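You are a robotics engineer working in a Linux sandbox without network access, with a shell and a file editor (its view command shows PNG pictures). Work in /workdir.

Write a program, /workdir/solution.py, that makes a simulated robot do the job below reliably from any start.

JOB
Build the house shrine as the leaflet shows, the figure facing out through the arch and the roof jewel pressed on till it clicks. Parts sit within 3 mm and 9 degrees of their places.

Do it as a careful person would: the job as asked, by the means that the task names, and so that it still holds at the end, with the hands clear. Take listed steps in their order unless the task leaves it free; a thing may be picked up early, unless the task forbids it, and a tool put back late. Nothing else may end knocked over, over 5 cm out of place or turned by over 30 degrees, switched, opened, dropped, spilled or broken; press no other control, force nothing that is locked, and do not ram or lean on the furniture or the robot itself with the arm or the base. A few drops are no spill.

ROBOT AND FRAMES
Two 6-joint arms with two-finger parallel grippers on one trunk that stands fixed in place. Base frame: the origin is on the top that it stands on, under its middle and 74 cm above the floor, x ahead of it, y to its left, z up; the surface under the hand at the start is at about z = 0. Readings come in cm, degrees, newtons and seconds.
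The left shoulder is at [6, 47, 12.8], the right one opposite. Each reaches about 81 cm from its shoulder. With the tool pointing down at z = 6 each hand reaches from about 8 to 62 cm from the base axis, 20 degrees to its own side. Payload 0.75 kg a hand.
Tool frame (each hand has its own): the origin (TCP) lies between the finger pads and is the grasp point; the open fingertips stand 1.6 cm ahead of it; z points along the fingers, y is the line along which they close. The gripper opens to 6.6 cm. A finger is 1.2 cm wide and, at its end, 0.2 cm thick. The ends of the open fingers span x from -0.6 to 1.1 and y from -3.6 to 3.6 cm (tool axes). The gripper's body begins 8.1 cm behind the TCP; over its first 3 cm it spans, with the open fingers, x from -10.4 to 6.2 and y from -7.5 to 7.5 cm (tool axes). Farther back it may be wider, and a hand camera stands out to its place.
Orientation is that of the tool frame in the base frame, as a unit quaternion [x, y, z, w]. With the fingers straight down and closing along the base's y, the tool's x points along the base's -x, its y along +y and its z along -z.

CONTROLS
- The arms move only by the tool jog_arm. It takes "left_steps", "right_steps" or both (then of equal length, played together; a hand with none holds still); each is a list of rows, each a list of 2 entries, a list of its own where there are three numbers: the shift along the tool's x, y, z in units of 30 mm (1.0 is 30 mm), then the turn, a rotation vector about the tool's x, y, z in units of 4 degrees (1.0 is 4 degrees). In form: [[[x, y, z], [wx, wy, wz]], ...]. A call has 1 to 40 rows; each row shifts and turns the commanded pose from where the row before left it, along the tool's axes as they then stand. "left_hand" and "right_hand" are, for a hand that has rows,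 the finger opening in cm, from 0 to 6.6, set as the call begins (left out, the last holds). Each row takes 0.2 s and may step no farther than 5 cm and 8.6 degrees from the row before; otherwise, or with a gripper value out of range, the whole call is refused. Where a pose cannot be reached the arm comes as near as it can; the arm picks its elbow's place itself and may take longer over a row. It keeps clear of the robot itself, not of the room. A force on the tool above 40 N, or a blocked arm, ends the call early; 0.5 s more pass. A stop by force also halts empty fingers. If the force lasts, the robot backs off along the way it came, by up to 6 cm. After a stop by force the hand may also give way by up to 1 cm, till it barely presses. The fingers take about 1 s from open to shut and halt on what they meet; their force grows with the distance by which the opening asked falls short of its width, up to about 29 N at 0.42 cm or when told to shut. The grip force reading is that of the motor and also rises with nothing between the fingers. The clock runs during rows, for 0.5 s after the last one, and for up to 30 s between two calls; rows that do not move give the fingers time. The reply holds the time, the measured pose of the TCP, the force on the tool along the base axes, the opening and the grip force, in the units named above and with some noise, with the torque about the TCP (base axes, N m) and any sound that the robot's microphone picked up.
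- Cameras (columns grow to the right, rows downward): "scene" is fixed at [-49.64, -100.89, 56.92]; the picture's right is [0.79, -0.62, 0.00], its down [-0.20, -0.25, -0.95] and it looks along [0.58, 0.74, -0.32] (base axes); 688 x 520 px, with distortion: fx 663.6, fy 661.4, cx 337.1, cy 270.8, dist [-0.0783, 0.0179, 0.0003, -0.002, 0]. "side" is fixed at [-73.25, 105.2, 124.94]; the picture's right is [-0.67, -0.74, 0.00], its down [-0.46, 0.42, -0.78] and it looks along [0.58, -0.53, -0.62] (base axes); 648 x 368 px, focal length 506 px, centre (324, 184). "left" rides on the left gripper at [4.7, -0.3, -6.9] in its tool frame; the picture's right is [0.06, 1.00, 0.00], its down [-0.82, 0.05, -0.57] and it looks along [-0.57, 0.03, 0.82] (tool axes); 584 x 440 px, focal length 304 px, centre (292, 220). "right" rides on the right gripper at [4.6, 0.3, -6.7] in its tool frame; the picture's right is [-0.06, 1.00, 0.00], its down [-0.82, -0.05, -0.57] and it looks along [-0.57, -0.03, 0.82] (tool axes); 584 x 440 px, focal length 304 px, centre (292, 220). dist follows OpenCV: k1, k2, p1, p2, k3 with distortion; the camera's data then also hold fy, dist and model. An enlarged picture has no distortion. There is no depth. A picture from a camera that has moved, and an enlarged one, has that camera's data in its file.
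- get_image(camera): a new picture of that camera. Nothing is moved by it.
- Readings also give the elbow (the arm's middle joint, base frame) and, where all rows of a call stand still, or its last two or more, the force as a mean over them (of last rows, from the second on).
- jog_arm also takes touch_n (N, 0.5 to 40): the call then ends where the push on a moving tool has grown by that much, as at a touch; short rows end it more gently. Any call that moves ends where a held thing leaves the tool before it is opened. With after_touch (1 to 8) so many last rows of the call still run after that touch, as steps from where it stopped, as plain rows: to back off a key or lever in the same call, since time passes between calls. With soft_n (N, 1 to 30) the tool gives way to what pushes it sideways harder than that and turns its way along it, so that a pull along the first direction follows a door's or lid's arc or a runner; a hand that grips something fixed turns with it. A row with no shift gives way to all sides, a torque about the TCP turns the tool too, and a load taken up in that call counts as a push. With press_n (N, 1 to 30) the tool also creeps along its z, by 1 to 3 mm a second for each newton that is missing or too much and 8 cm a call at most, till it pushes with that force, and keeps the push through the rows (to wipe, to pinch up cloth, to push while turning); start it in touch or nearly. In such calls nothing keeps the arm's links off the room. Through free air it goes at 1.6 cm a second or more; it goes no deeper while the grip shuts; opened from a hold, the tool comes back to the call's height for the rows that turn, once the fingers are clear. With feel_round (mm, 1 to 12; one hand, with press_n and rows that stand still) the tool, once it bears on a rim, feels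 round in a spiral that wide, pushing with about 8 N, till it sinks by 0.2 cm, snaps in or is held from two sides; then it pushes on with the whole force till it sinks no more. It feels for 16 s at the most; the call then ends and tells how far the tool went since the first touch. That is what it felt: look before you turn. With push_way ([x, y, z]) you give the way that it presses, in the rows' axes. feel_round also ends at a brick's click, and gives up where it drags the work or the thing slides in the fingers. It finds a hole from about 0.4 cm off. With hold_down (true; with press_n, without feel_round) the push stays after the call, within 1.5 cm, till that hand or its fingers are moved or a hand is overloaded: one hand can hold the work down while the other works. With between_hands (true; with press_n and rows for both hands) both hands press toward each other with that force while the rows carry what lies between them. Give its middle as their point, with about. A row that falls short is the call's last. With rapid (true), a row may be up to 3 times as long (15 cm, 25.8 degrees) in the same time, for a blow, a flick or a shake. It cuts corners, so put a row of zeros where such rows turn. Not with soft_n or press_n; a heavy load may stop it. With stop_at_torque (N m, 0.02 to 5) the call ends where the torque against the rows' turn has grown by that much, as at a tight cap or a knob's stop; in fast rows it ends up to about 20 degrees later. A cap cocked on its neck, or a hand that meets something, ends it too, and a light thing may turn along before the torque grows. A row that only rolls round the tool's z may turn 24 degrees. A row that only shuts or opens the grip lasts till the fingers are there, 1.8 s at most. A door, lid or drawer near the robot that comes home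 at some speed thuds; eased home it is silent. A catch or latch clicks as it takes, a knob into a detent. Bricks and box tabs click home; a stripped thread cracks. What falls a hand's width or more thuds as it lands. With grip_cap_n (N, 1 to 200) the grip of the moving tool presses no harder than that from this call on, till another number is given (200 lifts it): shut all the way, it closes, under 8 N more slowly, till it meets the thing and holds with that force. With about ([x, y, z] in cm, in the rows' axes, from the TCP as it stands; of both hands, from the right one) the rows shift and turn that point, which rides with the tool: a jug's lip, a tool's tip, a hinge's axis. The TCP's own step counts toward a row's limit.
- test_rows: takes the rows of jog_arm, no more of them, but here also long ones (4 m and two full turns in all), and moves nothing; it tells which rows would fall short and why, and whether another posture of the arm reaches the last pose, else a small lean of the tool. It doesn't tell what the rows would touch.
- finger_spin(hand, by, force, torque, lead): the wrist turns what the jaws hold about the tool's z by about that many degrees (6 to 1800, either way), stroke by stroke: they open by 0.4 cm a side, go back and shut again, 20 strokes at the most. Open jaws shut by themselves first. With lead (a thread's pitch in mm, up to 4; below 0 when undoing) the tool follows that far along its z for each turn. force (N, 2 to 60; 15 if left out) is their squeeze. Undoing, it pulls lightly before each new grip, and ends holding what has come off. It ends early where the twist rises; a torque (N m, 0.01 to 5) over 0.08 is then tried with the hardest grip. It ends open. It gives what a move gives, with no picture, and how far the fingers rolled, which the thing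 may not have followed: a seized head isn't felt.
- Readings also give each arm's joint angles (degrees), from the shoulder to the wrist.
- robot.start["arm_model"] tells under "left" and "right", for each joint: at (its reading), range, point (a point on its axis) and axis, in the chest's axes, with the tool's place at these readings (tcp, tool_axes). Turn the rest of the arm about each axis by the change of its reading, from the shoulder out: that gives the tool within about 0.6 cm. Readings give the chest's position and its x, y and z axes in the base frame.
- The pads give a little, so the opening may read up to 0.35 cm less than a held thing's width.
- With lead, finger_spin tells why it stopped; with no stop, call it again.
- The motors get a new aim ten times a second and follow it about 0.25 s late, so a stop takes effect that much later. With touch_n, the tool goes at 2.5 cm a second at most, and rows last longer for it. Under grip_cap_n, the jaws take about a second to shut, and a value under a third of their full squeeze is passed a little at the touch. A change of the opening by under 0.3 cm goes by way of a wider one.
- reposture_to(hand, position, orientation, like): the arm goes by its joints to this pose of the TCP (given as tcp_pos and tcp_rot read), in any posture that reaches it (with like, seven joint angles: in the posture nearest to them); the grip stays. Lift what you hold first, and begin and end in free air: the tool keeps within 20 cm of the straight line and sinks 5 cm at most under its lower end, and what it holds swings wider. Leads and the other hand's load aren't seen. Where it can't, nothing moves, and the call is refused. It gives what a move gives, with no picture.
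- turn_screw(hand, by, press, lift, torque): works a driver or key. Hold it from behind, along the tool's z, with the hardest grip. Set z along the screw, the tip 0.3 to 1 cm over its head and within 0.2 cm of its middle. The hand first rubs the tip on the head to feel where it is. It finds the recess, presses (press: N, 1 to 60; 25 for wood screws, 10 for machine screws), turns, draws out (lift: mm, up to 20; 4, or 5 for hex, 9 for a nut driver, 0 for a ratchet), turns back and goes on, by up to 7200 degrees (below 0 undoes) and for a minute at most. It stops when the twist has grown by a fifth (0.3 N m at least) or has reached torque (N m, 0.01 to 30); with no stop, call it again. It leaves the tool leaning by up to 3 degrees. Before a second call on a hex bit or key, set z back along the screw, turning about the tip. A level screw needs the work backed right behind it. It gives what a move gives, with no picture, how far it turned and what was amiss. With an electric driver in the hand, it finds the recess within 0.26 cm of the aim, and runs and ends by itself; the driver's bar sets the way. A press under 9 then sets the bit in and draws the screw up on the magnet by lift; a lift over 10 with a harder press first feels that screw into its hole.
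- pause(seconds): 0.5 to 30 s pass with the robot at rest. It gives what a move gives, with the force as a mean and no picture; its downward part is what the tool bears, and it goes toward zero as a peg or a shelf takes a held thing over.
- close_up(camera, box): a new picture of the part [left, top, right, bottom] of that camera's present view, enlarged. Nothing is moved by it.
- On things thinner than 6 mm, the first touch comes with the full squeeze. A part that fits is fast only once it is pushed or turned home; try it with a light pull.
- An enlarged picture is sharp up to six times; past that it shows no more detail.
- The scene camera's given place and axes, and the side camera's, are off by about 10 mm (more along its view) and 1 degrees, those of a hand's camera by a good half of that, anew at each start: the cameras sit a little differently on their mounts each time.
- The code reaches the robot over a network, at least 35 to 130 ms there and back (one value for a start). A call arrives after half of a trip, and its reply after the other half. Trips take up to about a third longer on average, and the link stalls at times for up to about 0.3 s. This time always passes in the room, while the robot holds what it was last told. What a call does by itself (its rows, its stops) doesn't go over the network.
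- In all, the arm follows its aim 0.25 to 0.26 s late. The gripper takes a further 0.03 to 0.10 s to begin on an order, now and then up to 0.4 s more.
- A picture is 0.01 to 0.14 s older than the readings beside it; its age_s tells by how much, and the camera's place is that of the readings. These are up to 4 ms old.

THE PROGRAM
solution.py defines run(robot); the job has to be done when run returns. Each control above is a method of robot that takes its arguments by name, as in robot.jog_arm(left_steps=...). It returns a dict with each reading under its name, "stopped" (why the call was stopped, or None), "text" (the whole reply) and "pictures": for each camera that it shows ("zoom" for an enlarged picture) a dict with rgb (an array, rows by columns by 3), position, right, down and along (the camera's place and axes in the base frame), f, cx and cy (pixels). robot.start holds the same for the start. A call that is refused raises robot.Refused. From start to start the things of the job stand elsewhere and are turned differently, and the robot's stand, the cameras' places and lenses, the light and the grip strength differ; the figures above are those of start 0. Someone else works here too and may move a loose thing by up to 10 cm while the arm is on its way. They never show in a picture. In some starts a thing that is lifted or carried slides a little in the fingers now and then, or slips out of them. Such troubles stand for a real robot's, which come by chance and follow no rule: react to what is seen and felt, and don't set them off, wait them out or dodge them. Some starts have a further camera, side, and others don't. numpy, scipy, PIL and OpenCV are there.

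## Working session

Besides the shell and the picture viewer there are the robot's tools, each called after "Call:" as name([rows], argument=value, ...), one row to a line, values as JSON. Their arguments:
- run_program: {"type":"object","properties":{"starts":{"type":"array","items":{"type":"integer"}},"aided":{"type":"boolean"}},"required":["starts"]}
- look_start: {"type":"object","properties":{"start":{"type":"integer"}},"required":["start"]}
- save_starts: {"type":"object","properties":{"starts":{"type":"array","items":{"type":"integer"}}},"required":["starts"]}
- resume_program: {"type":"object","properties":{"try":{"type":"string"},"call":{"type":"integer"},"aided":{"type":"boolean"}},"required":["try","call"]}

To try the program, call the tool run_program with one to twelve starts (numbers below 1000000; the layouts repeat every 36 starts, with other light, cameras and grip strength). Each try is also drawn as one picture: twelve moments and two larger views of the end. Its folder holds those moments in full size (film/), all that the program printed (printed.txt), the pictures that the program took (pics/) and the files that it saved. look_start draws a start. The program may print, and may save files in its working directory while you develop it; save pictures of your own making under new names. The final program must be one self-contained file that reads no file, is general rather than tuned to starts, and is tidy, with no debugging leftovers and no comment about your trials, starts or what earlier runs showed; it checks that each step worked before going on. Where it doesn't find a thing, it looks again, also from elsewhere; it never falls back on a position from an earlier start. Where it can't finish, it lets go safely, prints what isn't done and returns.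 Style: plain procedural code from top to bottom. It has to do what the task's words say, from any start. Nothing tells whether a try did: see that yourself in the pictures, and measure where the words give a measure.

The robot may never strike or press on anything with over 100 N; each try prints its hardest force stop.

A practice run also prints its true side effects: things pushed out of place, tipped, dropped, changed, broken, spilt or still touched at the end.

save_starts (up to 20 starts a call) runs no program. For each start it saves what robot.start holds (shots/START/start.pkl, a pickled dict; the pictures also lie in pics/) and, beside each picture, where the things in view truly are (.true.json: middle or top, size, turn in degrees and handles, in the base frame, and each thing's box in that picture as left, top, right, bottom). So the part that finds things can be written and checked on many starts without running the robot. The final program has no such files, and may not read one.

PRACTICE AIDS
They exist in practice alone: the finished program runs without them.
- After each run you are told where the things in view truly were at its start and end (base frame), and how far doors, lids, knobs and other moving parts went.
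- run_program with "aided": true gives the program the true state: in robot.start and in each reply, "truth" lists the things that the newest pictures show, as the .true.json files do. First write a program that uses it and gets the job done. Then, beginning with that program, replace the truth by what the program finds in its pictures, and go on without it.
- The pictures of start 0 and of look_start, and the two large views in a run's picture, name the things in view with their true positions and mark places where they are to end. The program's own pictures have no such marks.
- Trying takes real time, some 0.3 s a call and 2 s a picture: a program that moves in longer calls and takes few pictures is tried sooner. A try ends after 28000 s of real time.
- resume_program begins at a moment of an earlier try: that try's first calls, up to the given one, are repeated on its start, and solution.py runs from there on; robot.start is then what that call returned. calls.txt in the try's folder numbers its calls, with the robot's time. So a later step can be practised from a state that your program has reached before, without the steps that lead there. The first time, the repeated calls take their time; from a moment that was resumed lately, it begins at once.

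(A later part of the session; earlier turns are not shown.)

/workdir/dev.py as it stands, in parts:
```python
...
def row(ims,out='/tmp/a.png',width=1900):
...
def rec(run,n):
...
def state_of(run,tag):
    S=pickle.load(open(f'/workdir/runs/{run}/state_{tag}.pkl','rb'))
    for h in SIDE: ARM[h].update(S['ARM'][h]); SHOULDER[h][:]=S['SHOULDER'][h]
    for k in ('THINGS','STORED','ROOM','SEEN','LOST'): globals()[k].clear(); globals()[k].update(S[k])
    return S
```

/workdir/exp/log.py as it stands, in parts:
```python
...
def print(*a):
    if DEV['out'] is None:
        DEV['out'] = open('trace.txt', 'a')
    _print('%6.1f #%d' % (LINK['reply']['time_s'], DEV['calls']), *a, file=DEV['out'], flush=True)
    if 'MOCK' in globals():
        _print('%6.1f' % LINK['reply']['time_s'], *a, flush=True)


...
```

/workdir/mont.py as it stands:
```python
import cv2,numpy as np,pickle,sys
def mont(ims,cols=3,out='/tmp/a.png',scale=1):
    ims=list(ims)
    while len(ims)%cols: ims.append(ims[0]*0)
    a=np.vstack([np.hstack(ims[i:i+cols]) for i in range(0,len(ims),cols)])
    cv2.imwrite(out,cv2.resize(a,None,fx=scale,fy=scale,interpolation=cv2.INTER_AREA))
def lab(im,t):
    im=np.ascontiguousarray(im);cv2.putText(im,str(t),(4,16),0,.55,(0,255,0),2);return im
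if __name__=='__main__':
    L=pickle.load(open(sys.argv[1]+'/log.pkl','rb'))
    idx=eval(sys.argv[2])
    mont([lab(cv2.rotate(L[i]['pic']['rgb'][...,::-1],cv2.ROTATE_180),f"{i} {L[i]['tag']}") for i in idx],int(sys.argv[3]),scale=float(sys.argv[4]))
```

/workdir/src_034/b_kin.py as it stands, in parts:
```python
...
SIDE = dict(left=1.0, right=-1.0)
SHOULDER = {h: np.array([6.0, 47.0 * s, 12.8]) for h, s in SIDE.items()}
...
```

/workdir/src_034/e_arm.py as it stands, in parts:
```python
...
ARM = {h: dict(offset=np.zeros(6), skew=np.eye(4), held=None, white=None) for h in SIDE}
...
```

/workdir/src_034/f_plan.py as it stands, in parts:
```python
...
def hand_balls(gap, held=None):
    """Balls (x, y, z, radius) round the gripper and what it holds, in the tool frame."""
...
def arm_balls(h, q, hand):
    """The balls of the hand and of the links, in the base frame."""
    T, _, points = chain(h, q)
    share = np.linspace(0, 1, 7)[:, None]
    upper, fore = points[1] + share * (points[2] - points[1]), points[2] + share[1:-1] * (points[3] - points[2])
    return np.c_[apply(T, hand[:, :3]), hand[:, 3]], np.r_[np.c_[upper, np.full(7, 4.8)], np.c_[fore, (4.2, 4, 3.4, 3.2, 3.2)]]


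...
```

View /workdir/runs/034_start2036/film.png

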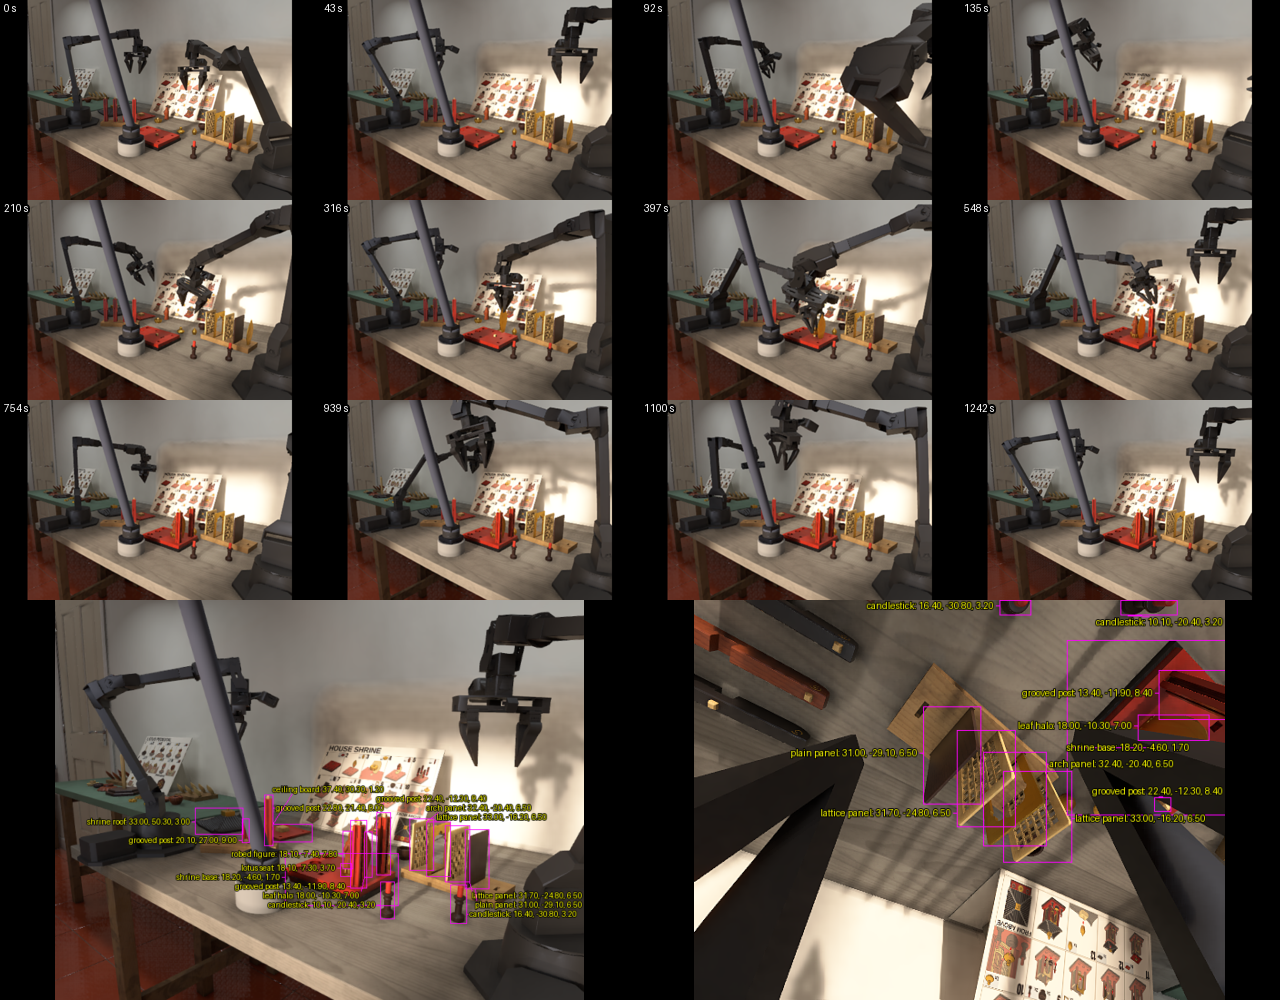

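```bash
cd /workdir && sed -n 308,316p runs/034_start2036/calls.txt | cut -c1-300; echo; cut -c1-250 runs/034_start2031/trace.txt | awk '/site/{f=1} f&&/=====/{exit} f' | head -60
```

```text
308 622.9 s jog_arm
309 624.5 s jog_arm
310 626.1 s jog_arm
311 628.1 s jog_arm
312 630.1 s jog_arm
313 632.7 s jog_arm
314 634.9 s jog_arm
315 637.9 s jog_arm
316 637.9 s close_up

 236.3 #97 site [22.2  5.6] 103 -> [18. -7.] 79 ['candlestick 1']
 255.4 #101   sight 13 candlestick 1 right True share 1.00 suits 0.74 [ 0.03  0.06  0.05  0.03  0.09 -0.01]
 256.8 #102   poise 1 [-0.15 -0.18  2.94  1.27  3.04 -0.26] q [69. 15. 97. -1. 72. 84.]
 258.4 #103     sink 1.70: 2.02 [ 0.06 -0.27  0.25  1.87 -0.09] fz 0.5
 260.1 #104     sink 0.60: 0.37 [-0.13  0.09  0.02  0.62  0.13] fz 0.9
 261.7 #105     sink -0.10: -0.23 [ 0.04  0.07 -0.23 -0.52  0.14] fz 2.1
 263.7 #106   grasped candlestick 1 right gap 0.87 22.5 tilt 0
 272.4 #110   poise 2 [ 0.04  0.21  2.19  3.01  0.74 -0.01] q [ 31. -25. 144.   0.  65.  46.]
 274.1 #111     sink 1.00: 1.00 [ 0.1  -0.    1.18  0.05  0.36] fz 0.2
 275.7 #112     sink 0.60: 0.56 [-0.01  0.08  0.67  0.33 -0.3 ] fz 0.4
 277.3 #113     sink 0.16: 0.16 [-0.01  0.09 -0.29  0.14 -0.37] fz 7.8
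 278.9 #114     sink -0.24: 0.07 [ 0.04 -0.14 -1.49 -0.38 -0.41] fz 26.2
 278.9 #115    !! stopped in row 5 (right hand): the force on the tool passed its limit at 46 N (the reading []
 280.4 #115 the right arm was stopped: stopped in row 5 (right hand): the force on the tool passed its limit at 46 N (the readings are from after the stop); the commanded pose is now the measured one
 287.5 #118   poise 1 [-0.13  0.06  2.09  1.25  2.13 -0.12] q [69. 15. 98. -0. 69. 69.]
 289.1 #119     sink 1.00: 1.01 [ 0.06 -0.08 -0.03  1.07  0.36] fz 1.0
 290.7 #120     sink 0.61: 0.51 [-0.05  0.07  0.63  0.53  0.2 ] fz 1.6
 292.4 #121     sink 0.11: 0.06 [-0.02  0.07  0.24  0.06  0.12] fz 1.9
 294.0 #122     sink -0.34: -0.08 [ 0.06  0.07 -0.02 -0.46  0.08] fz 14.2
 295.6 #123     sink -0.40: -0.09 [ 0.13  0.04 -0.25 -0.87  0.05] fz 15.9
 297.2 #124     sink -0.55: -0.10 [ 0.17 -0.   -0.56 -1.14  0.03] fz 18.6
 311.2 #131   examined base [22.14  5.53 -0.03] 102.8 2 share 0.99 suits 0.36
 311.2 #131 site [22.14  5.53] 103 -> [18. -7.] 79 ['candlestick 1']
 326.2 #135   sight 15 candlestick 1 right True share 0.99 suits 0.72 [-0.07 -0.09  0.01 -0.04 -0.01  0.01]
 327.7 #136   poise 1 [-0.04 -0.07  2.86  1.89  2.96  0.04] q [69. 15. 96.  0. 72. 69.]
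 329.4 #137     sink 1.70: 1.83 [ 0.13 -0.01  0.95  1.82 -0.03] fz 1.3
 331.0 #138     sink 0.60: 0.62 [-0.    0.11  0.44  1.02  0.35] fz 1.7
 332.7 #139     sink 0.02: -0.09 [ 0.03 -0.06 -0.11 -0.01  0.11] fz 1.1
 334.7 #140   grasped candlestick 1 right gap 0.87 23.0 tilt 0
 343.1 #143   poise 1 [ 0.26  0.08  2.27  2.59  0.26 -0.22] q [ 31. -25. 143.   1.  65.  46.]
 344.7 #144     sink 1.00: 1.00 [ 0.29 -0.07  0.8  -0.03 -0.1 ] fz 0.7
 346.3 #145     sink 0.60: 0.64 [ 0.05  0.08  0.77 -0.02 -0.15] fz 1.1
 347.9 #146     sink 0.24: 0.20 [ 0.03  0.13  0.2  -0.14  0.25] fz 4.1
 349.6 #147     sink -0.20: -0.05 [ 0.02 -0.05 -0.62 -0.28  0.3 ] fz 12.5
 351.2 #148     sink -0.40: -0.08 [ 0.07 -0.18 -1.32 -0.76  0.28] fz 27.2
 351.2 #149    !! stopped in row 5 (right hand): the force on the tool passed its limit at 42 N (the reading []
 352.8 #149 the right arm was stopped: stopped in row 5 (right hand): the force on the tool passed its limit at 42 N (the readings are from after the stop); the commanded pose is now the measured one
 360.5 #152   poise 1 [-0.16  0.14  1.97  1.39  2.49 -0.16] q [69. 16. 98. -0. 70. 84.]
 362.1 #153     sink 1.00: 0.86 [-0.02  0.06  0.72  1.28  0.01] fz 0.6
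 363.8 #154     sink 0.46: 0.51 [0.02 0.01 0.36 1.06 0.18] fz 1.9
 365.4 #155     sink 0.11: 0.30 [ 0.06 -0.02  0.18  0.64  0.02] fz 0.0
 367.2 #156     sink -0.10: -0.08 [0.   0.01 0.07 0.44 0.08] fz 1.0
 368.8 #157     sink -0.40: -0.15 [ 0.09 -0.07 -0.13  0.28  0.06] fz 0.7
 370.4 #158     sink -0.55: -0.22 [ 0.16 -0.08 -0.37  0.01  0.15] fz 11.2
 382.3 #165   examined base [22.1   5.56  0.01] 102.7 2 share 0.97 suits 0.59
 382.3 #165 site [22.1   5.56] 103 -> [18. -7.] 79 ['candlestick 1']
 395.7 #169   sight 17 candlestick 1 right True share 0.99 suits 0.76 [ 0.02 -0.04  0.    0.01 -0.05  0.01]
 398.3 #171   poise 2 [-0.04  0.02  2.71  2.01  2.85 -0.03] q [69. 16. 96.  0. 72. 84.]
 399.9 #172     sink 1.70: 1.75 [ 0.02 -0.06  1.12  1.99 -0.07] fz 0.9
 401.6 #173     sink 0.60: 0.49 [-0.04  0.07  0.48  0.91  0.06] fz 0.1
 403.2 #174     sink -0.10: -0.12 [-0.06  0.1   0.15  0.19 -0.04] fz -0.1
 405.2 #175   grasped candlestick 1 right gap 0.85 22.9 tilt 0
 414.2 #179   poise 2 [ 0.24  0.13  2.31  2.8   0.17 -0.09] q [ 31. -26. 143.   1.  65.  46.]
 415.8 #180     sink 1.00: 0.93 [ 0.25  0.08  1.06 -0.27  0.13] fz 1.1
 417.4 #181     sink 0.53: 0.60 [-0.02 -0.04  0.35  0.17  0.17] fz 1.2
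 419.1 #182     sink 0.20: 0.19 [-0.07  0.13  0.1   0.19 -0.  ] fz 0.0
 420.7 #183     sink -0.21: -0.00 [-0.04 -0.14 -1.17  0.12  0.05] fz 11.7
 422.3 #184     sink -0.40: -0.02 [ 0.03 -0.24 -1.77 -0.14  0.27] fz 22.3
 423.9 #185     sink -0.55: -0.02 [ 0.1  -0.3  -2.42 -0.51  0.37] fz 28.8
 429.0 #189   sight 18 candlestick 1 right True share 0.99 suits 0.75 [-0.19 -0.13  0.08  0.01  0.2  -0.  ]
```

```bash
cd /workdir && grep -h "?? short" runs/034*/trace.txt | cut -c1-330; grep -B3 -A3 "?? short" runs/034_start2049/trace.txt | grep -v short | cut -c1-200 | head -40
```

```text
 303.3 #132    ?? short ['right hand out of reach, approached as far as the arm can: row 14 (row 14: the arm would meet the other arm; short by 3.1 cm and 5.0 degrees)'] [array([ 62.,  36.,  67.,   2.,  67., -16.]), array([ 23.,  14.,  67.,  42., 114.,  16.])]
 424.2 #198    ?? short ['left hand out of reach, approached as far as the arm can: row 14 (row 14: the arm would meet the other arm; short by 2.7 cm and 4.0 degrees)'] [array([ 41., -27., 106.,   0., 100.,   6.]), array([ 65.,  29.,  77., -11.,  67.,  57.])]
 428.3 #199    ?? short ['left hand out of reach, approached as far as the arm can: row 6 (row 6: the arm would meet the other arm; short by 2.7 cm and 3.0 degrees)'] [array([ 87.,  27.,  57., -32., 116.,  35.]), array([ 65.,  29.,  77., -11.,  67.,  57.])]
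 319.2 #135    ?? short ['left hand out of reach, approached as far as the arm can: row 20 (row 20: the arm would meet the other arm; short by 0.9 cm and 1.0 degrees)'] [array([ 33.,  -9., 115.,  54.,  61.,  38.]), array([ 64.,  31.,  63.,  -0.,  86., 143.])]
 386.2 #168    ?? short ['left hand out of reach, approached as far as the arm can: row 21 (row 21: the arm would meet the other arm; short by 2.9 cm and 4.0 degrees)'] [array([ 41., -27., 106.,   0., 101.,   7.]), array([ 72.,  25.,  83., -12.,  67.,  65.])]
 391.9 #169    ?? short ['left hand out of reach, approached as far as the arm can: row 1 (row 1: the arm would meet the other arm; short by 0.7 cm and 1.0 degrees)'] [array([100.,  39.,  33., -34., 100., 131.]), array([ 72.,  25.,  83., -12.,  67.,  65.])]
 392.7 #170    ?? short ['left hand out of reach, approached as far as the arm can: row 1 (row 1: the arm would meet the other arm; short by 1.3 cm and 2.0 degrees)'] [array([100.,  39.,  33., -34., 100., 131.]), array([ 72.,  25.,  83., -12.,  67.,  65.])]
 393.5 #171    ?? short ['left hand out of reach, approached as far as the arm can: row 1 (row 1: the arm would meet the other arm; short by 1.0 cm and 2.0 degrees)'] [array([100.,  39.,  33., -34., 100., 131.]), array([ 72.,  25.,  83., -11.,  67.,  65.])]
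 394.4 #172    ?? short ['left hand out of reach, approached as far as the arm can: row 1 (row 1: the arm would meet the other arm; short by 0.7 cm and 2.0 degrees)'] [array([100.,  39.,  33., -34.,  99., 131.]), array([ 72.,  25.,  83., -11.,  67.,  65.])]
 402.8 #180    ?? short ['left hand out of reach, approached as far as the arm can: row 2 (row 2: the arm would meet the other arm; short by 1.1 cm and 3.0 degrees)'] [array([100.,  39.,  33., -34., 100., 131.]), array([ 71.,  29.,  81., -13.,  67.,  66.])]
 404.8 #181    ?? short ['left hand out of reach, approached as far as the arm can: row 1 (row 1: the arm would meet the other arm; short by 0.8 cm and 2.0 degrees)'] [array([ 99.,  38.,  36., -36.,  98., 129.]), array([ 71.,  29.,  81., -13.,  67.,  66.])]
 405.7 #182    ?? short ['left hand out of reach, approached as far as the arm can: row 1 (row 1: the arm would meet the other arm; short by 1.1 cm and 2.0 degrees)'] [array([ 99.,  38.,  36., -36.,  98., 129.]), array([ 71.,  29.,  81., -13.,  67.,  66.])]
 406.6 #183    ?? short ['left hand out of reach, approached as far as the arm can: row 1 (row 1: the arm would meet the other arm; short by 0.9 cm and 2.0 degrees)'] [array([ 99.,  37.,  37., -35.,  97., 128.]), array([ 71.,  29.,  81., -13.,  67.,  66.])]
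 315.6 #131     sink 2.00: 2.00 [-0.02  0.13  0.16 -0.19 -0.22] fz 1.2
 317.4 #132     sink 2.00: 1.98 [ 0.01 -0.02 -0.02 -0.33  0.03] fz 1.5
 319.2 #133     sink 2.00: 2.02 [ 0.05 -0.05 -0.11 -0.4   0.2 ] fz 2.3
 334.7 #139   gauge 17 halo +++ OK 0.67 [0.71 0.66 0.64] moved [-0.02 -0.01 -0.01 -0.11  0.07  0.14] off [ 0.08 -0.17  1.72 -0.33 -0.57  0.49] sd [0.17 0.33 0.33]
 337.2 #140     sink 1.70: 1.62 [ 0.03 -0.   -0.29 -0.25  0.06] fz 1.2
 340.0 #141     sink 0.65: 0.72 [-0.02 -0.05 -0.19 -0.19  0.04] fz 0.8
--
 376.4 #163     sink 0.60: 0.54 [-0.02 -0.02 -1.15 -1.28  0.05] fz -0.6
 377.9 #164     sink -0.06: 0.04 [-0.09  0.07  0.07  0.1   0.18] fz 0.7
 379.9 #165   grasped lotus right gap 4.26 33.0 tilt 12
 395.2 #174   gauge 21 lotus ++ OK 0.90 [0.91 0.9 ] moved [ 0.05 -0.01  0.03 -0.55  0.4   0.99] off [-0.11 -0.85  4.13 -0.46  0.4   0.99] sd [0.33 0.19 0.27]
 397.5 #175   poise 1 [-0.08 -0.01  2.35 -1.27 -2.26 -0.17] q [ 71.  29.  79. -12.  70.  65.]
 399.3 #176     sink 1.90: 1.95 [ 0.    0.19 -0.53 -1.44 -0.35] fz 0.4
 401.1 #177     sink 1.90: 1.92 [-0.06 -0.07 -1.01 -1.55  0.23] fz 0.6
 402.8 #178     sink 1.90: 2.07 [ 0.01  0.02 -0.71 -1.92 -0.03] fz 0.4
 412.9 #186   gauge 22 lotus +++ OK 0.89 [0.86 0.96 0.89] moved [-0.02  0.03 -0.01  0.16 -0.11 -0.98] off [ 0.15  0.04  1.74 -0.69 -2.12 -1.16] sd [0.23 0.14 0.16]
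 416.4 #187     sink 1.60: 1.74 [-0.05  0.07 -0.75 -1.72 -0.08] fz 0.4
 419.2 #188     sink 0.55: 0.49 [ 0.02 -0.01 -0.43 -0.78  0.1 ] fz 0.6
```

```bash
cd /workdir && grep -l "left the tool" runs/*/trace.txt runs/*/printed.txt 2>/dev/null; for f in $(grep -l "left the tool" runs/*/trace.txt runs/*/printed.txt 2>/dev/null); do grep -B3 -A6 "left the tool" $f | cut -c1-230; echo; done | head -70; ls runs/034_start2036/film runs/034_start2036/rec | tr '\n' ' '
```

```text
runs/024_start13/trace.txt
runs/034_start2036/trace.txt
 782.1 #300     sink 0.60: 0.61 [ 0.01  0.   -0.21  0.56  0.1 ] fz 1.2
 783.8 #301     sink 0.01: -0.03 [ 0.01 -0.04  0.   -0.34  0.07] fz 1.7
 785.8 #302   grasped ceiling left gap 2.93 32.8 tilt 24
 785.8 #303    !! stopped in row 7 (left hand): the held thing left the tool; the commanded pose is now the measured one ["left joints allow a turn about the tool's z of: [300.0, -50.0]", 'stopped in row 7 (left hand): the held th
 788.0 #303 the left arm was stopped: stopped in row 7 (left hand): the held thing left the tool; the commanded pose is now the measured one
 801.2 #308   examined base [22.4  -4.81 -0.02] -75.1 2 share 0.94 suits 0.59
 820.1 #314 ceiling peak 1.05 [37.  21.5] 820.1 3
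 832.2 #318   examined ceiling [37.09 21.62  0.04] 71.4 2 share 0.89 suits 0.51
 847.4 #322   sight 41 ceiling left True share 1.00 suits 0.87 [ 0.08  0.12  0.02 -0.07 -0.19  0.18]
 852.8 #326   poise 4 [ 0.07  0.13  2.93 -0.96  3.58  0.07] q [ 50.  25.  91. -21.  80. 127.]
 854.4 #327     sink 1.70: 1.94 [ 0.16  0.29 -0.21  2.13 -0.07] fz 2.9
--
 857.8 #329     sink 0.14: 0.19 [-0.06 -0.05  0.02  0.3   0.28] fz 0.7
 859.4 #330     sink -0.10: -0.11 [-0.11 -0.06  0.23 -0.01  0.25] fz 7.8
 861.5 #331   grasped ceiling left gap 2.93 33.5 tilt 24
 863.5 #333    !! stopped in row 9 (left hand): the held thing left the tool; the commanded pose is now the measured one ["left joints allow a turn about the tool's z of: [290.0, -60.0]", 'stopped in row 9 (left hand): the held th
 866.1 #333 the left arm was stopped: stopped in row 9 (left hand): the held thing left the tool; the commanded pose is now the measured one
 877.1 #338   examined base [22.35 -4.76  0.02] -74.8 2 share 0.93 suits 0.61
 890.5 #342 ceiling peak 1.03 [39.  19.5] 890.5 2
 900.5 #346   examined ceiling [39.07 19.48  0.02] 68.8 2 share 0.99 suits 0.64
 913.2 #350   sight 44 ceiling left True share 1.00 suits 0.87 [ 0.1   0.14  0.03 -0.08 -0.12  0.14]
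 914.8 #351   poise 1 [-0.09  0.03  2.66 -0.92  3.36 -0.12] q [ 50.  30.  85. -22.  81. 124.]
 916.5 #352     sink 1.70: 1.96 [ 0.1   0.24 -0.11  1.83  0.3 ] fz 1.4

 624.5 #309     sink 0.60: 0.50 [ 0.02 -0.03 -0.14 -0.15  0.03] fz 1.3
 626.1 #310     sink -0.10: -0.11 [-0.02 -0.    0.38  0.37 -0.05] fz 1.5
 628.1 #311   grasped post 3 left gap 1.72 21.4 tilt 13
 630.1 #313    !! stopped in row 10 (left hand): the held thing left the tool; the commanded pose is now the []
 632.7 #313 the left arm was stopped: stopped in row 10 (left hand): the held thing left the tool; the commanded pose is now the measured one
 643.5 #318   examined base [17.73 -4.67 -0.03] 177.8 2 share 0.91 suits 0.40
 655.8 #324 post 3 peak 0.12 [19.5 32. ]
 665.9 #328   examined post 3 [20.42 31.15  0.01] 1.6 2 share 0.17 suits 0.08
 669.8 #330 post 3 peak 0.19 [ 2.5 29. ]
 679.0 #334   examined post 3 [ 2.31 29.24  0.01] -0.1 2 share 0.04 suits 0.01
 679.0 #334 post 3 peak 0.16 [21. 30.]

runs/034_start2036/film: 00_0s.png 01_43s.png 02_92s.png 03_135s.png 04_210s.png 05_316s.png 06_397s.png 07_548s.png 08_754s.png 09_939s.png 10_1100s.png 11_1242s.png  runs/034_start2036/rec: 001_examine_leaflet.pkl 002_examine_rack.pkl 003_examine_holder.pkl 004_examine_roof.pkl 005_examine_ceiling.pkl 006_examine_figure.pkl 007_examine_candlestick1.pkl 008_examine_candlestick2.pkl 009_examine_bowl.pkl 010_examine_lotus.pkl 011_examine_lid.pkl 012_examine_jewel.pkl 013_sight_base.pkl 014_examine_base.pkl 015_sight_halo.pkl 016_gauge_halo.pkl 017_gauge_halo.pkl 018_gauge_halo.pkl 019_gauge_halo.pkl 020_sight_lotus.pkl 021_gauge_lotus.pkl 022_gauge_lotus.pkl 023_gauge_lotus.pkl 024_gauge_lotus.pkl 025_sight_figure.pkl 026_gauge_figure.pkl 027_gauge_figure.pkl 028_gauge_figure.pkl 029_gauge_figure.pkl 030_sight_post1.pkl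 031_gauge_post1.pkl 032_gauge_post1.pkl 033_gauge_post1.pkl 034_gauge_post1.pkl 035_sight_post2.pkl 036_gauge_post2.pkl 037_gauge_post2.pkl 038_gauge_post2.pkl 039_gauge_post2.pkl 040_sight_post3.pkl 041_examine_base.pkl 042_examine_post3.pkl 043_examine_post3.pkl 044_examine_post3.pkl 045_examine_post3.pkl 046_examine_post3.pkl 047_examine_post3.pkl 048_examine_post3.pkl 049_examine_post3.pkl 050_examine_base.pkl 051_examine_post3.pkl 052_examine_post3.pkl 053_examine_post3.pkl 054_examine_post3.pkl 055_examine_post3.pkl 056_examine_post3.pkl 057_examine_base.pkl 058_examine_post3.pkl 059_examine_post3.pkl 060_examine_post3.pkl 061_examine_post3.pkl 
```

```bash
cd /workdir && cat > t.py <<'E'
from dev import *
ims=[]
for n in (42,44,49):
    R=rec('034_start2036',n)
    ims+=[cv2.resize(v['img'][...,::-1],None,fx=1,fy=1) for v in R['views']]
row(ims)
state_of('034_start2049','site')
def pair(ql,qr,gl=6.6,gr=4.3):
    a=np.concatenate(arm_balls('left',np.array(ql,float),hand_balls(gl)));b=np.concatenate(arm_balls('right',np.array(qr,float),hand_balls(gr)))
    D=cdist(a[:,:3],b[:,:3])-a[:,3:]-b[:,3]
    i,j=np.unravel_index(D.argmin(),D.shape);print(D.min(),i,j,a[i],b[j],len(a))
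pair([100,39,33,-34,100,131],[72,25,83,-12,67,65])
pair([100,39,33,-34,100,131],[71,29,81,-13,67,66])
pair([33,-9,115,54,61,38],[64,31,63,0,86,143],6.6,.5)
pair([87,27,57,-32,116,35],[65,29,77,-11,67,57])
print({h:(ARM[h]['offset'],SHOULDER[h]) for h in SIDE})
E
python t.py
```

```text
4.912156350106229 18 52 [ 8.86 -9.8  29.94  0.85] [ 17.48 -11.88  31.28   3.2 ] 54
5.576668630288765 18 51 [ 8.86 -9.8  29.94  0.85] [ 17.03 -15.16  31.01   3.4 ] 54
7.969667317930123 2 35 [29.9  12.11 24.04  0.13] [27.21  3.02 21.16  1.8 ] 54
2.759755173574013 38 53 [17.53 -4.11 34.49  3.4 ] [24.52 -7.48 29.25  3.2 ] 54
{'left': (array([ 1.24,  0.04, -0.22, -0.16, -2.29,  4.41]), array([ 5.99, 47.16, 12.74])), 'right': (array([-1.89, -0.3 , -0.13,  3.4 ,  2.21,  0.41]), array([  6.01, -47.16,  12.79]))}
```

View /tmp/a.png

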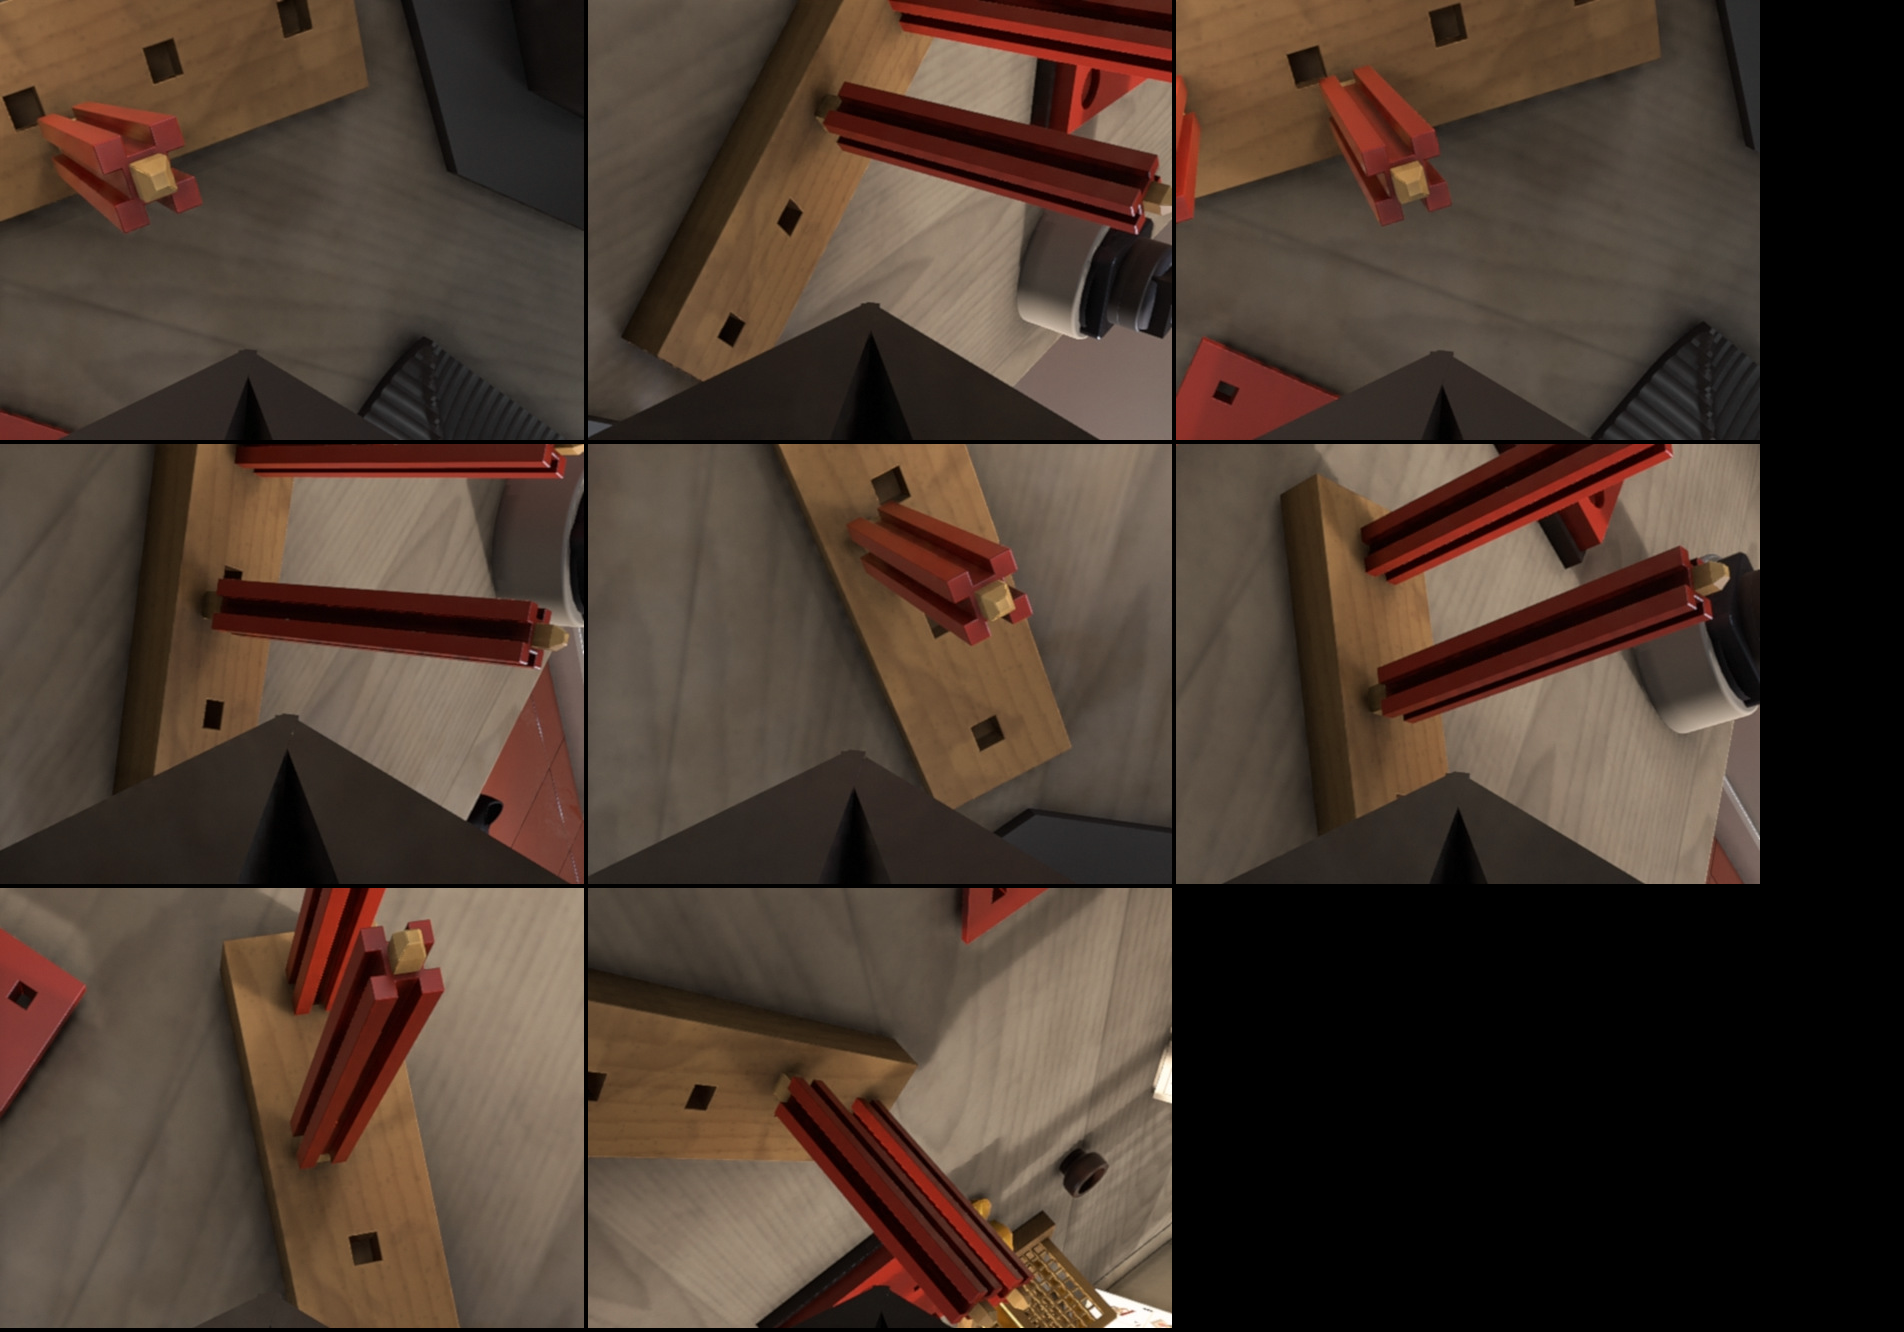

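```bash
cd /workdir && cat src/c_vision.py
```

```text
# ---------------------------------------------------------------- fitting models to pictures

COLOURS = dict(table=(125, 122, 116), red=(175, 55, 45), pit=(95, 25, 22), gold=(200, 150, 45), tan=(175, 145, 95),
               brown=(52, 40, 38), robe=(120, 52, 32), slate=(58, 58, 62), black=(32, 30, 30), paper=(200, 196, 190))
STUFFS = list(COLOURS)
KINDS = np.array([3, 0, 0, 1, 1, 2, 0, 2, 2, 3])
OPPONENT = np.array([[0.25, 0.25, 0.25], [1.0, -1.0, 0.0], [0.4, 0.4, -0.8]], np.float32)
SHADES = np.array([COLOURS[s] for s in STUFFS]) @ OPPONENT.T
RECENT = []


def project(view, points):
    c = (np.asarray(points, float) - view['T'][:3, 3]) @ view['T'][:3, :3]
    return c[..., :2] / np.maximum(c[..., 2:], 0.3) * view['f'] + view['c']


def rays(view, pixels):
    d = (np.asarray(pixels, float) - view['c']) / view['f']
    return np.concatenate([d, np.ones(d.shape[:-1] + (1,))], -1) @ view['T'][:3, :3].T


def cast(view, pixels, scene):
    """What each pixel shows of the scene, a list of (model, pose): depth, entry, material, normal."""
    (u, v), count = np.float32(pixels).T.copy(), len(pixels)
    depth, owner, stuff, normal = np.full(count, 1e3), np.full(count, -1), np.zeros(count, int), np.zeros((count, 3))
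    for n, (model, T) in enumerate(scene):
        local = dict(view, T=inv(T) @ view['T'])
        d, uv = rays(local, pixels).T.copy(), project(local, np.concatenate([piece['points'] for piece in model]))
        starts = np.cumsum([0] + [len(piece['points']) for piece in model[:-1]])
        for piece, (u0, v0), (u1, v1) in zip(model, np.minimum.reduceat(uv, starts).tolist(), np.maximum.reduceat(uv, starts).tolist()):
            near = np.flatnonzero((u >= u0) & (u <= u1) & (v >= v0) & (v <= v1))
            if not len(near):
                continue
            N = piece['planes'][:, :3]
            outside = N @ local['T'][:3, 3] + piece['planes'][:, 3]
            front, closing = outside > 0, (N / -(outside[:, None] + 1e-12)) @ d[:, near]
            if front.any():
                entry = closing[front].min(0)
                hit = (entry > closing[~front].max(0)) & (entry * depth[near] > 1)
                i = near[hit]
                depth[i], owner[i], stuff[i] = 1 / entry[hit], n, STUFFS.index(piece['stuff'])
                normal[i] = (N[front] @ T[:3, :3].T)[closing[front][:, hit].argmin(0)]
    return depth, owner, stuff, normal


def outline(view, model, T, others=(), spacing=5.0):
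    """Points along the model's visible edges, with their picture normals and the colour step expected there."""
    eye = apply(inv(T), view['T'][:3, 3])
    ends, source = [], []
    for n, piece in enumerate(model):
        front = piece['planes'][:, :3] @ eye + piece['planes'][:, 3] > 0
        e = piece['edges']
        e = e[(front[e[:, 2]] != front[e[:, 3]]) | (front[e[:, 2]] & piece['sharp'])]
        ends.append(piece['points'][e[:, :2]])
        source.append(np.c_[np.full(len(e), n), e[:, :2]])
    ends, source = np.concatenate(ends), np.concatenate(source)
    uv = project(view, apply(T, ends))
    length = np.linalg.norm(uv[:, 1] - uv[:, 0], axis=1)
    count = np.diff(np.r_[0, np.round(np.cumsum(np.minimum(length, 1500) / spacing))]).astype(int)
    edge = np.repeat(np.arange(len(ends)), count)
    t = (np.arange(len(edge)) - np.repeat(np.cumsum(count) - count, count) + 0.5) / count[edge]
    points = ends[edge, 0] + t[:, None] * (ends[edge, 1] - ends[edge, 0])
    across = unit(uv[edge, 1] - uv[edge, 0])[:, ::-1] * (1, -1)
    world = apply(T, points)
    at = project(view, world)
    far = (world - view['T'][:3, 3]) @ view['T'][:3, 2]
    keep = np.flatnonzero(np.all((at > 4) & (at < np.array(view['img'].shape[1::-1]) - 5), axis=1) & (far > 1))
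    points, across, at, far, edge, t = (a[keep] for a in (points, across, at, far, edge, t))
    scene = [(model, T)] + list(others)
    depth, owner, stuff, normal = (a.reshape((4, len(at)) + a.shape[1:]) for a in cast(
        view, np.concatenate([at + k * across for k in (-0.4, 0.4, -3, 3)]), scene))
    hidden = (depth[:2] < far - 0.25).any(0) | ((owner > 0) & (depth < far - 0.25)).any(0)
    own = ((owner[:2] == 0) & (np.abs(depth[:2] - far) < 0.6)).any(0)
    differs = (stuff[0] != stuff[1]) | (np.sum(normal[0] * normal[1], axis=1) < 0.7)
    keep = ~hidden & own & differs
    step, kinds = SHADES[stuff[1]] - SHADES[stuff[0]], KINDS[stuff[:2].T]
    round_ = np.array([piece['round'] for piece in model])[source[edge, 0]]
    return dict(points=points[keep], across=across[keep], step=step[keep], kinds=kinds[keep], round=round_[keep], source=source[edge][keep], t=t[keep])


def cached(view, key, make):
    """A picture derived from the view; the latest few are kept."""
    if key not in view['layers']:
        view['layers'][key] = make()
        RECENT.append((view['layers'], key))
        if len(RECENT) > 20:
            layers, old = RECENT.pop(0)
            layers.pop(old, None)
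    return view['layers'][key]


def layer(view, blur):
    """The picture in opponent colours, smoothed."""
    return cached(view, blur, lambda: cv2.GaussianBlur(view['img'].astype(np.float32) @ OPPONENT.T, (0, 0), blur))


def sample(image, pixels):
    pixels = (pixels - 0.5).astype(np.float32)
    return cv2.remap(image, pixels[..., 0], pixels[..., 1], cv2.INTER_LINEAR, borderMode=cv2.BORDER_REPLICATE)


def edge_likeness(change, step):
    """The size of changes of colour, counted less where they go against each mark's expected step."""
    size = np.sqrt(np.einsum('...k,...k', change, change))
    agree = np.einsum('...k,...k', change, np.float32(unit(step))) / (size + 1e-6)
    return size * np.where(np.any(step, axis=-1), np.clip(0.25 + 1.25 * agree, 0.1, 1), np.float32(0.7))


def edge_strength(view, marks, at, reach):
    """How much each place along each normal looks like the expected edge."""
    stride = max(0.5, reach / 16)
    offsets = np.arange(-reach - stride, reach + 1.5 * stride, stride)
    line = at[:, None] + offsets[None, :, None] * marks['across'][:, None]
    image = layer(view, 0.8 if stride < 1 else 1.5)
    side = marks['across'][:, None, ::-1] * (1.5, -1.5)
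    profile = (sample(image, line) + sample(image, line + side) + sample(image, line - side)) / 3
    slope = (profile[:, 2:] - profile[:, :-2]) / np.float32(2 * stride) / (profile[:, :, 0].mean(1) + 25)[:, None, None]
    return offsets[1:-1], edge_likeness(slope, marks['step'][:, None])


def match(view, marks, T, reach):
    """For each mark, the offset of the likeliest edge within reach, and a weight."""
    at = project(view, apply(T, marks['points']))
    offsets, raw = edge_strength(view, marks, at, reach)
    peak = np.zeros(raw.shape, bool)
    peak[:, 1:-1] = (raw[:, 1:-1] >= raw[:, :-2]) & (raw[:, 1:-1] > raw[:, 2:])
    score = peak * raw / (raw + 0.05) * np.exp(-0.5 * (offsets / (0.8 * reach)) ** 2)
    i, k = np.arange(len(at)), np.clip(score.argmax(1), 1, len(offsets) - 2)
    a, b, c = raw[i, k - 1], raw[i, k], raw[i, k + 1]
    offset = offsets[k] + np.clip(0.5 * (a - c) / np.minimum(a - 2 * b + c, -1e-9), -1, 1) * (offsets[1] - offsets[0])
    weight = peak[i, k] * np.clip((b - 0.008) / 0.03, 0, 1)
    return at + offset[:, None] * marks['across'], weight


def pixel_rates(view, points, across, centre):
    """How far points move along their picture normals for a shift of their body and a turn about centre."""
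    R = view['T'][:3, :3]
    c = (points - view['T'][:3, 3]) @ R
    g = np.c_[across, -np.sum(across * c[:, :2], axis=1) / c[:, 2]] * (view['f'] / c[:, 2:]) @ R.T
    return np.c_[g, np.cross(points - centre, g)]


def levered(lever, axes=np.eye(3)):
    """The step of a pose for a shift along and a turn about axes that lie at lever from its origin."""
    A = np.kron(np.eye(2), axes)
    A[:3, 3:] = np.cross(lever, axes.T).T
    return A


def spread(shift, turn, axes=np.eye(3), lever=(0, 0, 0)):
    """The covariance of a pose known to so many cm and degrees."""
    A = levered(lever, axes)
    return A @ np.diag(np.r_[np.broadcast_to(shift, 3), np.radians(np.broadcast_to(turn, 3))] ** 2) @ A.T


def body(model, T, doubt):
    """A model to be fitted, with the guess at its pose and that guess's covariance."""
    return dict(model=model, T=T, guess=T, doubt=doubt, held=False, share=0.0)


def placed(b, view):
    """A body's pose when the picture was taken: a held one has drifted with its hand since."""
    return view['drift'] @ b['T'] if b['held'] else b['T']


def move_view(view, M):
    view['T'], view['hand'] = M @ view['T'], [(model, M @ T) for model, T in view['hand']]


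def loose_cameras(views, point):
    """Bodies by which several views may give a little about a point."""
    return [body(None, pose(point), spread(0.15, 0.35)) for _ in views if len(views) > 1]


def fit(views, bodies, others=(), cameras=(), reaches=(6, 4, 3, 2.5)):
    """Refine the bodies' poses, and those of the cameras if given, on the edges of the views. A held body comes first, and
    rides with the last camera. Each body is told the share of its edges that was found. Gives the covariance of all poses."""
    everything = bodies + list(cameras)
    links = np.eye(6 * len(everything))
    if bodies[0]['held']:
        links[:6, -6:] = -levered((cameras[-1]['T'] - bodies[0]['T'])[:3, 3])
    prior = links.T @ block_diag(*[np.linalg.inv(b['doubt']) for b in everything]) @ links
    for reach in reaches:
        found = []
        for (i, b), (j, view) in product(enumerate(bodies), enumerate(views)):
            rest = [(c['model'], c['T']) for c in bodies if c is not b]
            marks = outline(view, b['model'], placed(b, view), rest + list(others) + view['hand'])
            if len(marks['t']) > 5 and (i == 0 or view['anchored']):
                found.append((i, j, marks) + match(view, marks, placed(b, view), reach))
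        for _ in range(4):
            H, g = prior.copy(), prior @ np.concatenate([between(b['T'], b['guess']) for b in everything])
            tally = np.zeros((len(bodies), len(views), 2))
            for i, j, marks, target, weight in found:
                T = placed(bodies[i], views[j])
                points = apply(T, marks['points'])
                miss = np.sum((target - project(views[j], points)) * marks['across'], axis=1)
                J = np.zeros((len(miss), len(everything), 6))
                J[:, i] = pixel_rates(views[j], points, marks['across'], T[:3, 3])
                J[:, i, 3:] -= np.outer(marks['round'] * (J[:, i, 3:] @ T[:3, 2]), T[:3, 2])
                if cameras:
                    J[:, len(bodies) + j] = -pixel_rates(views[j], points, marks['across'], cameras[j]['T'][:3, 3])
                J, w = J.reshape(len(miss), -1), weight / (1 + (miss / (0.3 * reach)) ** 2) ** 2 / (1.0 + 0.02 * len(miss))
                H, g = H + J.T @ (J * w[:, None]), g + J.T @ (w * miss)
                tally[i, j] = np.sum(weight * (np.abs(miss) < 1.5)), len(miss)
            for n, (b, step) in enumerate(zip(everything, np.linalg.solve(H, g).reshape(-1, 6))):
                b['T'], before = nudge(b['T'], step), b['T']
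                if n >= len(bodies):
                    move_view(views[n - len(bodies)], b['T'] @ inv(before))
    for b, counts in zip(bodies, tally):
        b['share'], b['counts'] = counts[:, 0].sum() / max(counts[:, 1].sum(), 10), counts
    return np.linalg.inv(H)


def ramp(x, low, high):
    return np.clip((x - low) / (high - low), 0, 1)


def sharp_tints(view):
    r, g, b = cv2.split(cv2.GaussianBlur(view['img'].astype(np.float32), (0, 0), 0.7) / view['white'])
    warm, sunny = (r - g) / (r + g + 0.25), (g - b) / (g + b + 0.25)
    lit = ramp(r, 0.36, 0.5)
    red = ramp(warm, 0.08, 0.16) * ramp(warm - 0.8 * sunny, -0.02, 0.04) * lit
    yellow = ramp(sunny, 0.05, 0.11) * (lit - red)
    dark = ramp(-(r + g + b) / 3, -0.66, -0.46) * (1 - red - yellow)
    return cv2.merge([red, yellow, dark, ramp(b, 0.9, 1.6)])


def tints(view, blur):
    """How reddish, yellowish, dark and bright each pixel is."""
    return cached(view, ('tints', blur), lambda: cv2.GaussianBlur(cached(view, 'tints', lambda: sharp_tints(view)), (0, 0), blur))


def agreement(view, marks, T, steps, width):
    """For each step of the pose, how well the tints on both sides of the outline suit the model, and how marked an edge lies between them."""
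    use = slice(None, None, 1 + len(marks['t']) // 160)
    arms, kinds, step = marks['points'][use] @ T[:3, :3].T, marks['kinds'][use], marks['step'][use]
    if len(arms) < 4:
        return np.zeros((2, len(steps)))
    turns = Rotation.from_rotvec(steps[:, 3:]).as_matrix()
    at = np.float32(project(view, arms @ turns.transpose(0, 2, 1) + (T[:3, 3] + steps[:, :3])[:, None]))
    across, blur = np.float32(marks['across'][use] * width), round(width * 0.5, 1)
    inside = np.all((at > 0) & (at < view['img'].shape[1::-1]), axis=2)
    wanted = np.diff(np.eye(4)[kinds] * (1, 1, 1, 0), axis=1)[:, 0]
    size = np.abs(wanted).sum(1, keepdims=True)
    change = sample(tints(view, blur), at + across) - sample(tints(view, blur), at - across)
    suits = np.sum(inside * np.einsum('hnk,nk->hn', change, np.float32(wanted / np.maximum(size, 1))), axis=1) / max(np.sum(size > 0), 1)
    ahead, behind = (sample(layer(view, blur), at + across * side) for side in (0.7, -0.7))
    raw = edge_likeness((ahead - behind) / ((ahead + behind)[..., :1] / 2 + 25), step)
    return np.array([suits, np.mean(inside * raw / (raw + 0.2), axis=1)])


def search(views, b, others=(), widths=(6, 4, 2.5, 1.6)):
    """Move a body to the pose near its guess whose outline best suits the pictures."""
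    dice = np.random.default_rng(0)
    root, prior = np.linalg.cholesky(b['doubt']).T, np.linalg.inv(b['doubt'])
    steps = np.r_[np.zeros((1, 6)), dice.normal(size=(1500, 6)) @ root * dice.uniform(0.5, 1.4, (1500, 1))]
    for n, width in enumerate(widths):
        T, here = b['T'], between(b['guess'], b['T'])
        suits, edges = np.mean([agreement(v, outline(v, b['model'], T, list(others) + v['hand']), T, steps - here, width) for v in views], axis=0)
        order = np.argsort(0.004 * np.sum(steps @ prior * steps, axis=1) - 0.6 * suits - edges)[:20]
        b['T'], b['suits'], elite = nudge(b['guess'], steps[order[0]]), suits[order[0]], steps[order]
        steps = np.r_[elite, np.repeat(elite, 30, axis=0) + dice.normal(size=(600, 6)) @ root * 0.35 * 0.55 ** n]


def locate(views, model, guess, doubt, others=()):
    """Search for a model near a guess, then fit it. Gives the body."""
    b = dict(body(model, guess, doubt), views=[dict(view) for view in views])
    search(views, b, others)
    fit(b['views'], [b], others, loose_cameras(views, b['T'][:3, 3]))
    return b


def likeness(view, model, T, others):
    """How well a posed model explains the edges and the tints of a picture."""
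    scene, size = list(others) + view['hand'], np.array(view['img'].shape[1::-1])
    marks = outline(view, model, T, scene, 3)
    if len(marks['t']) < 6:
        return 0.0
    at = project(view, apply(T, marks['points']))
    edges = edge_strength(view, marks, at, 1.5)[1].max(1)
    pixels = np.stack(np.meshgrid(*np.linspace(*np.clip([at.min(0) - 6, at.max(0) + 6], 1, size - 1), 32).T), -1)
    _, owner, stuff, _ = cast(view, pixels.reshape(-1, 2), [(model, T)] + scene)
    wrong = np.abs(sample(tints(view, 1.0), pixels).reshape(-1, 4) - np.eye(4)[KINDS[stuff]]) @ (2, 4, 0, 0)
    return np.mean(edges / (edges + 0.03)) - np.mean(wrong * (owner == 0))


def recognise(views, model, guess, doubt, yaws, others=()):
    """Locate a model at each of several turns about its own axis; gives the likeliest body."""
    first = locate(views, model, guess, doubt, others)
    if len(yaws) == 1:
        return first
    doubt = spread(np.minimum(np.sqrt(np.diag(doubt)[:3]), 0.25), (0.3, 0.3, 5))
    found = [locate(views, model, first['T'] @ flat(0, 0, 0, yaw), doubt, others) for yaw in yaws]
    best = max(found, key=lambda b: sum(likeness(view, model, b['T'], others) for view in b['views']))
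    best['guess'] = best['T']
    fit(best['views'], [best], others, loose_cameras(views, best['T'][:3, 3]), (4, 4, 3, 2.5))
    return best
```

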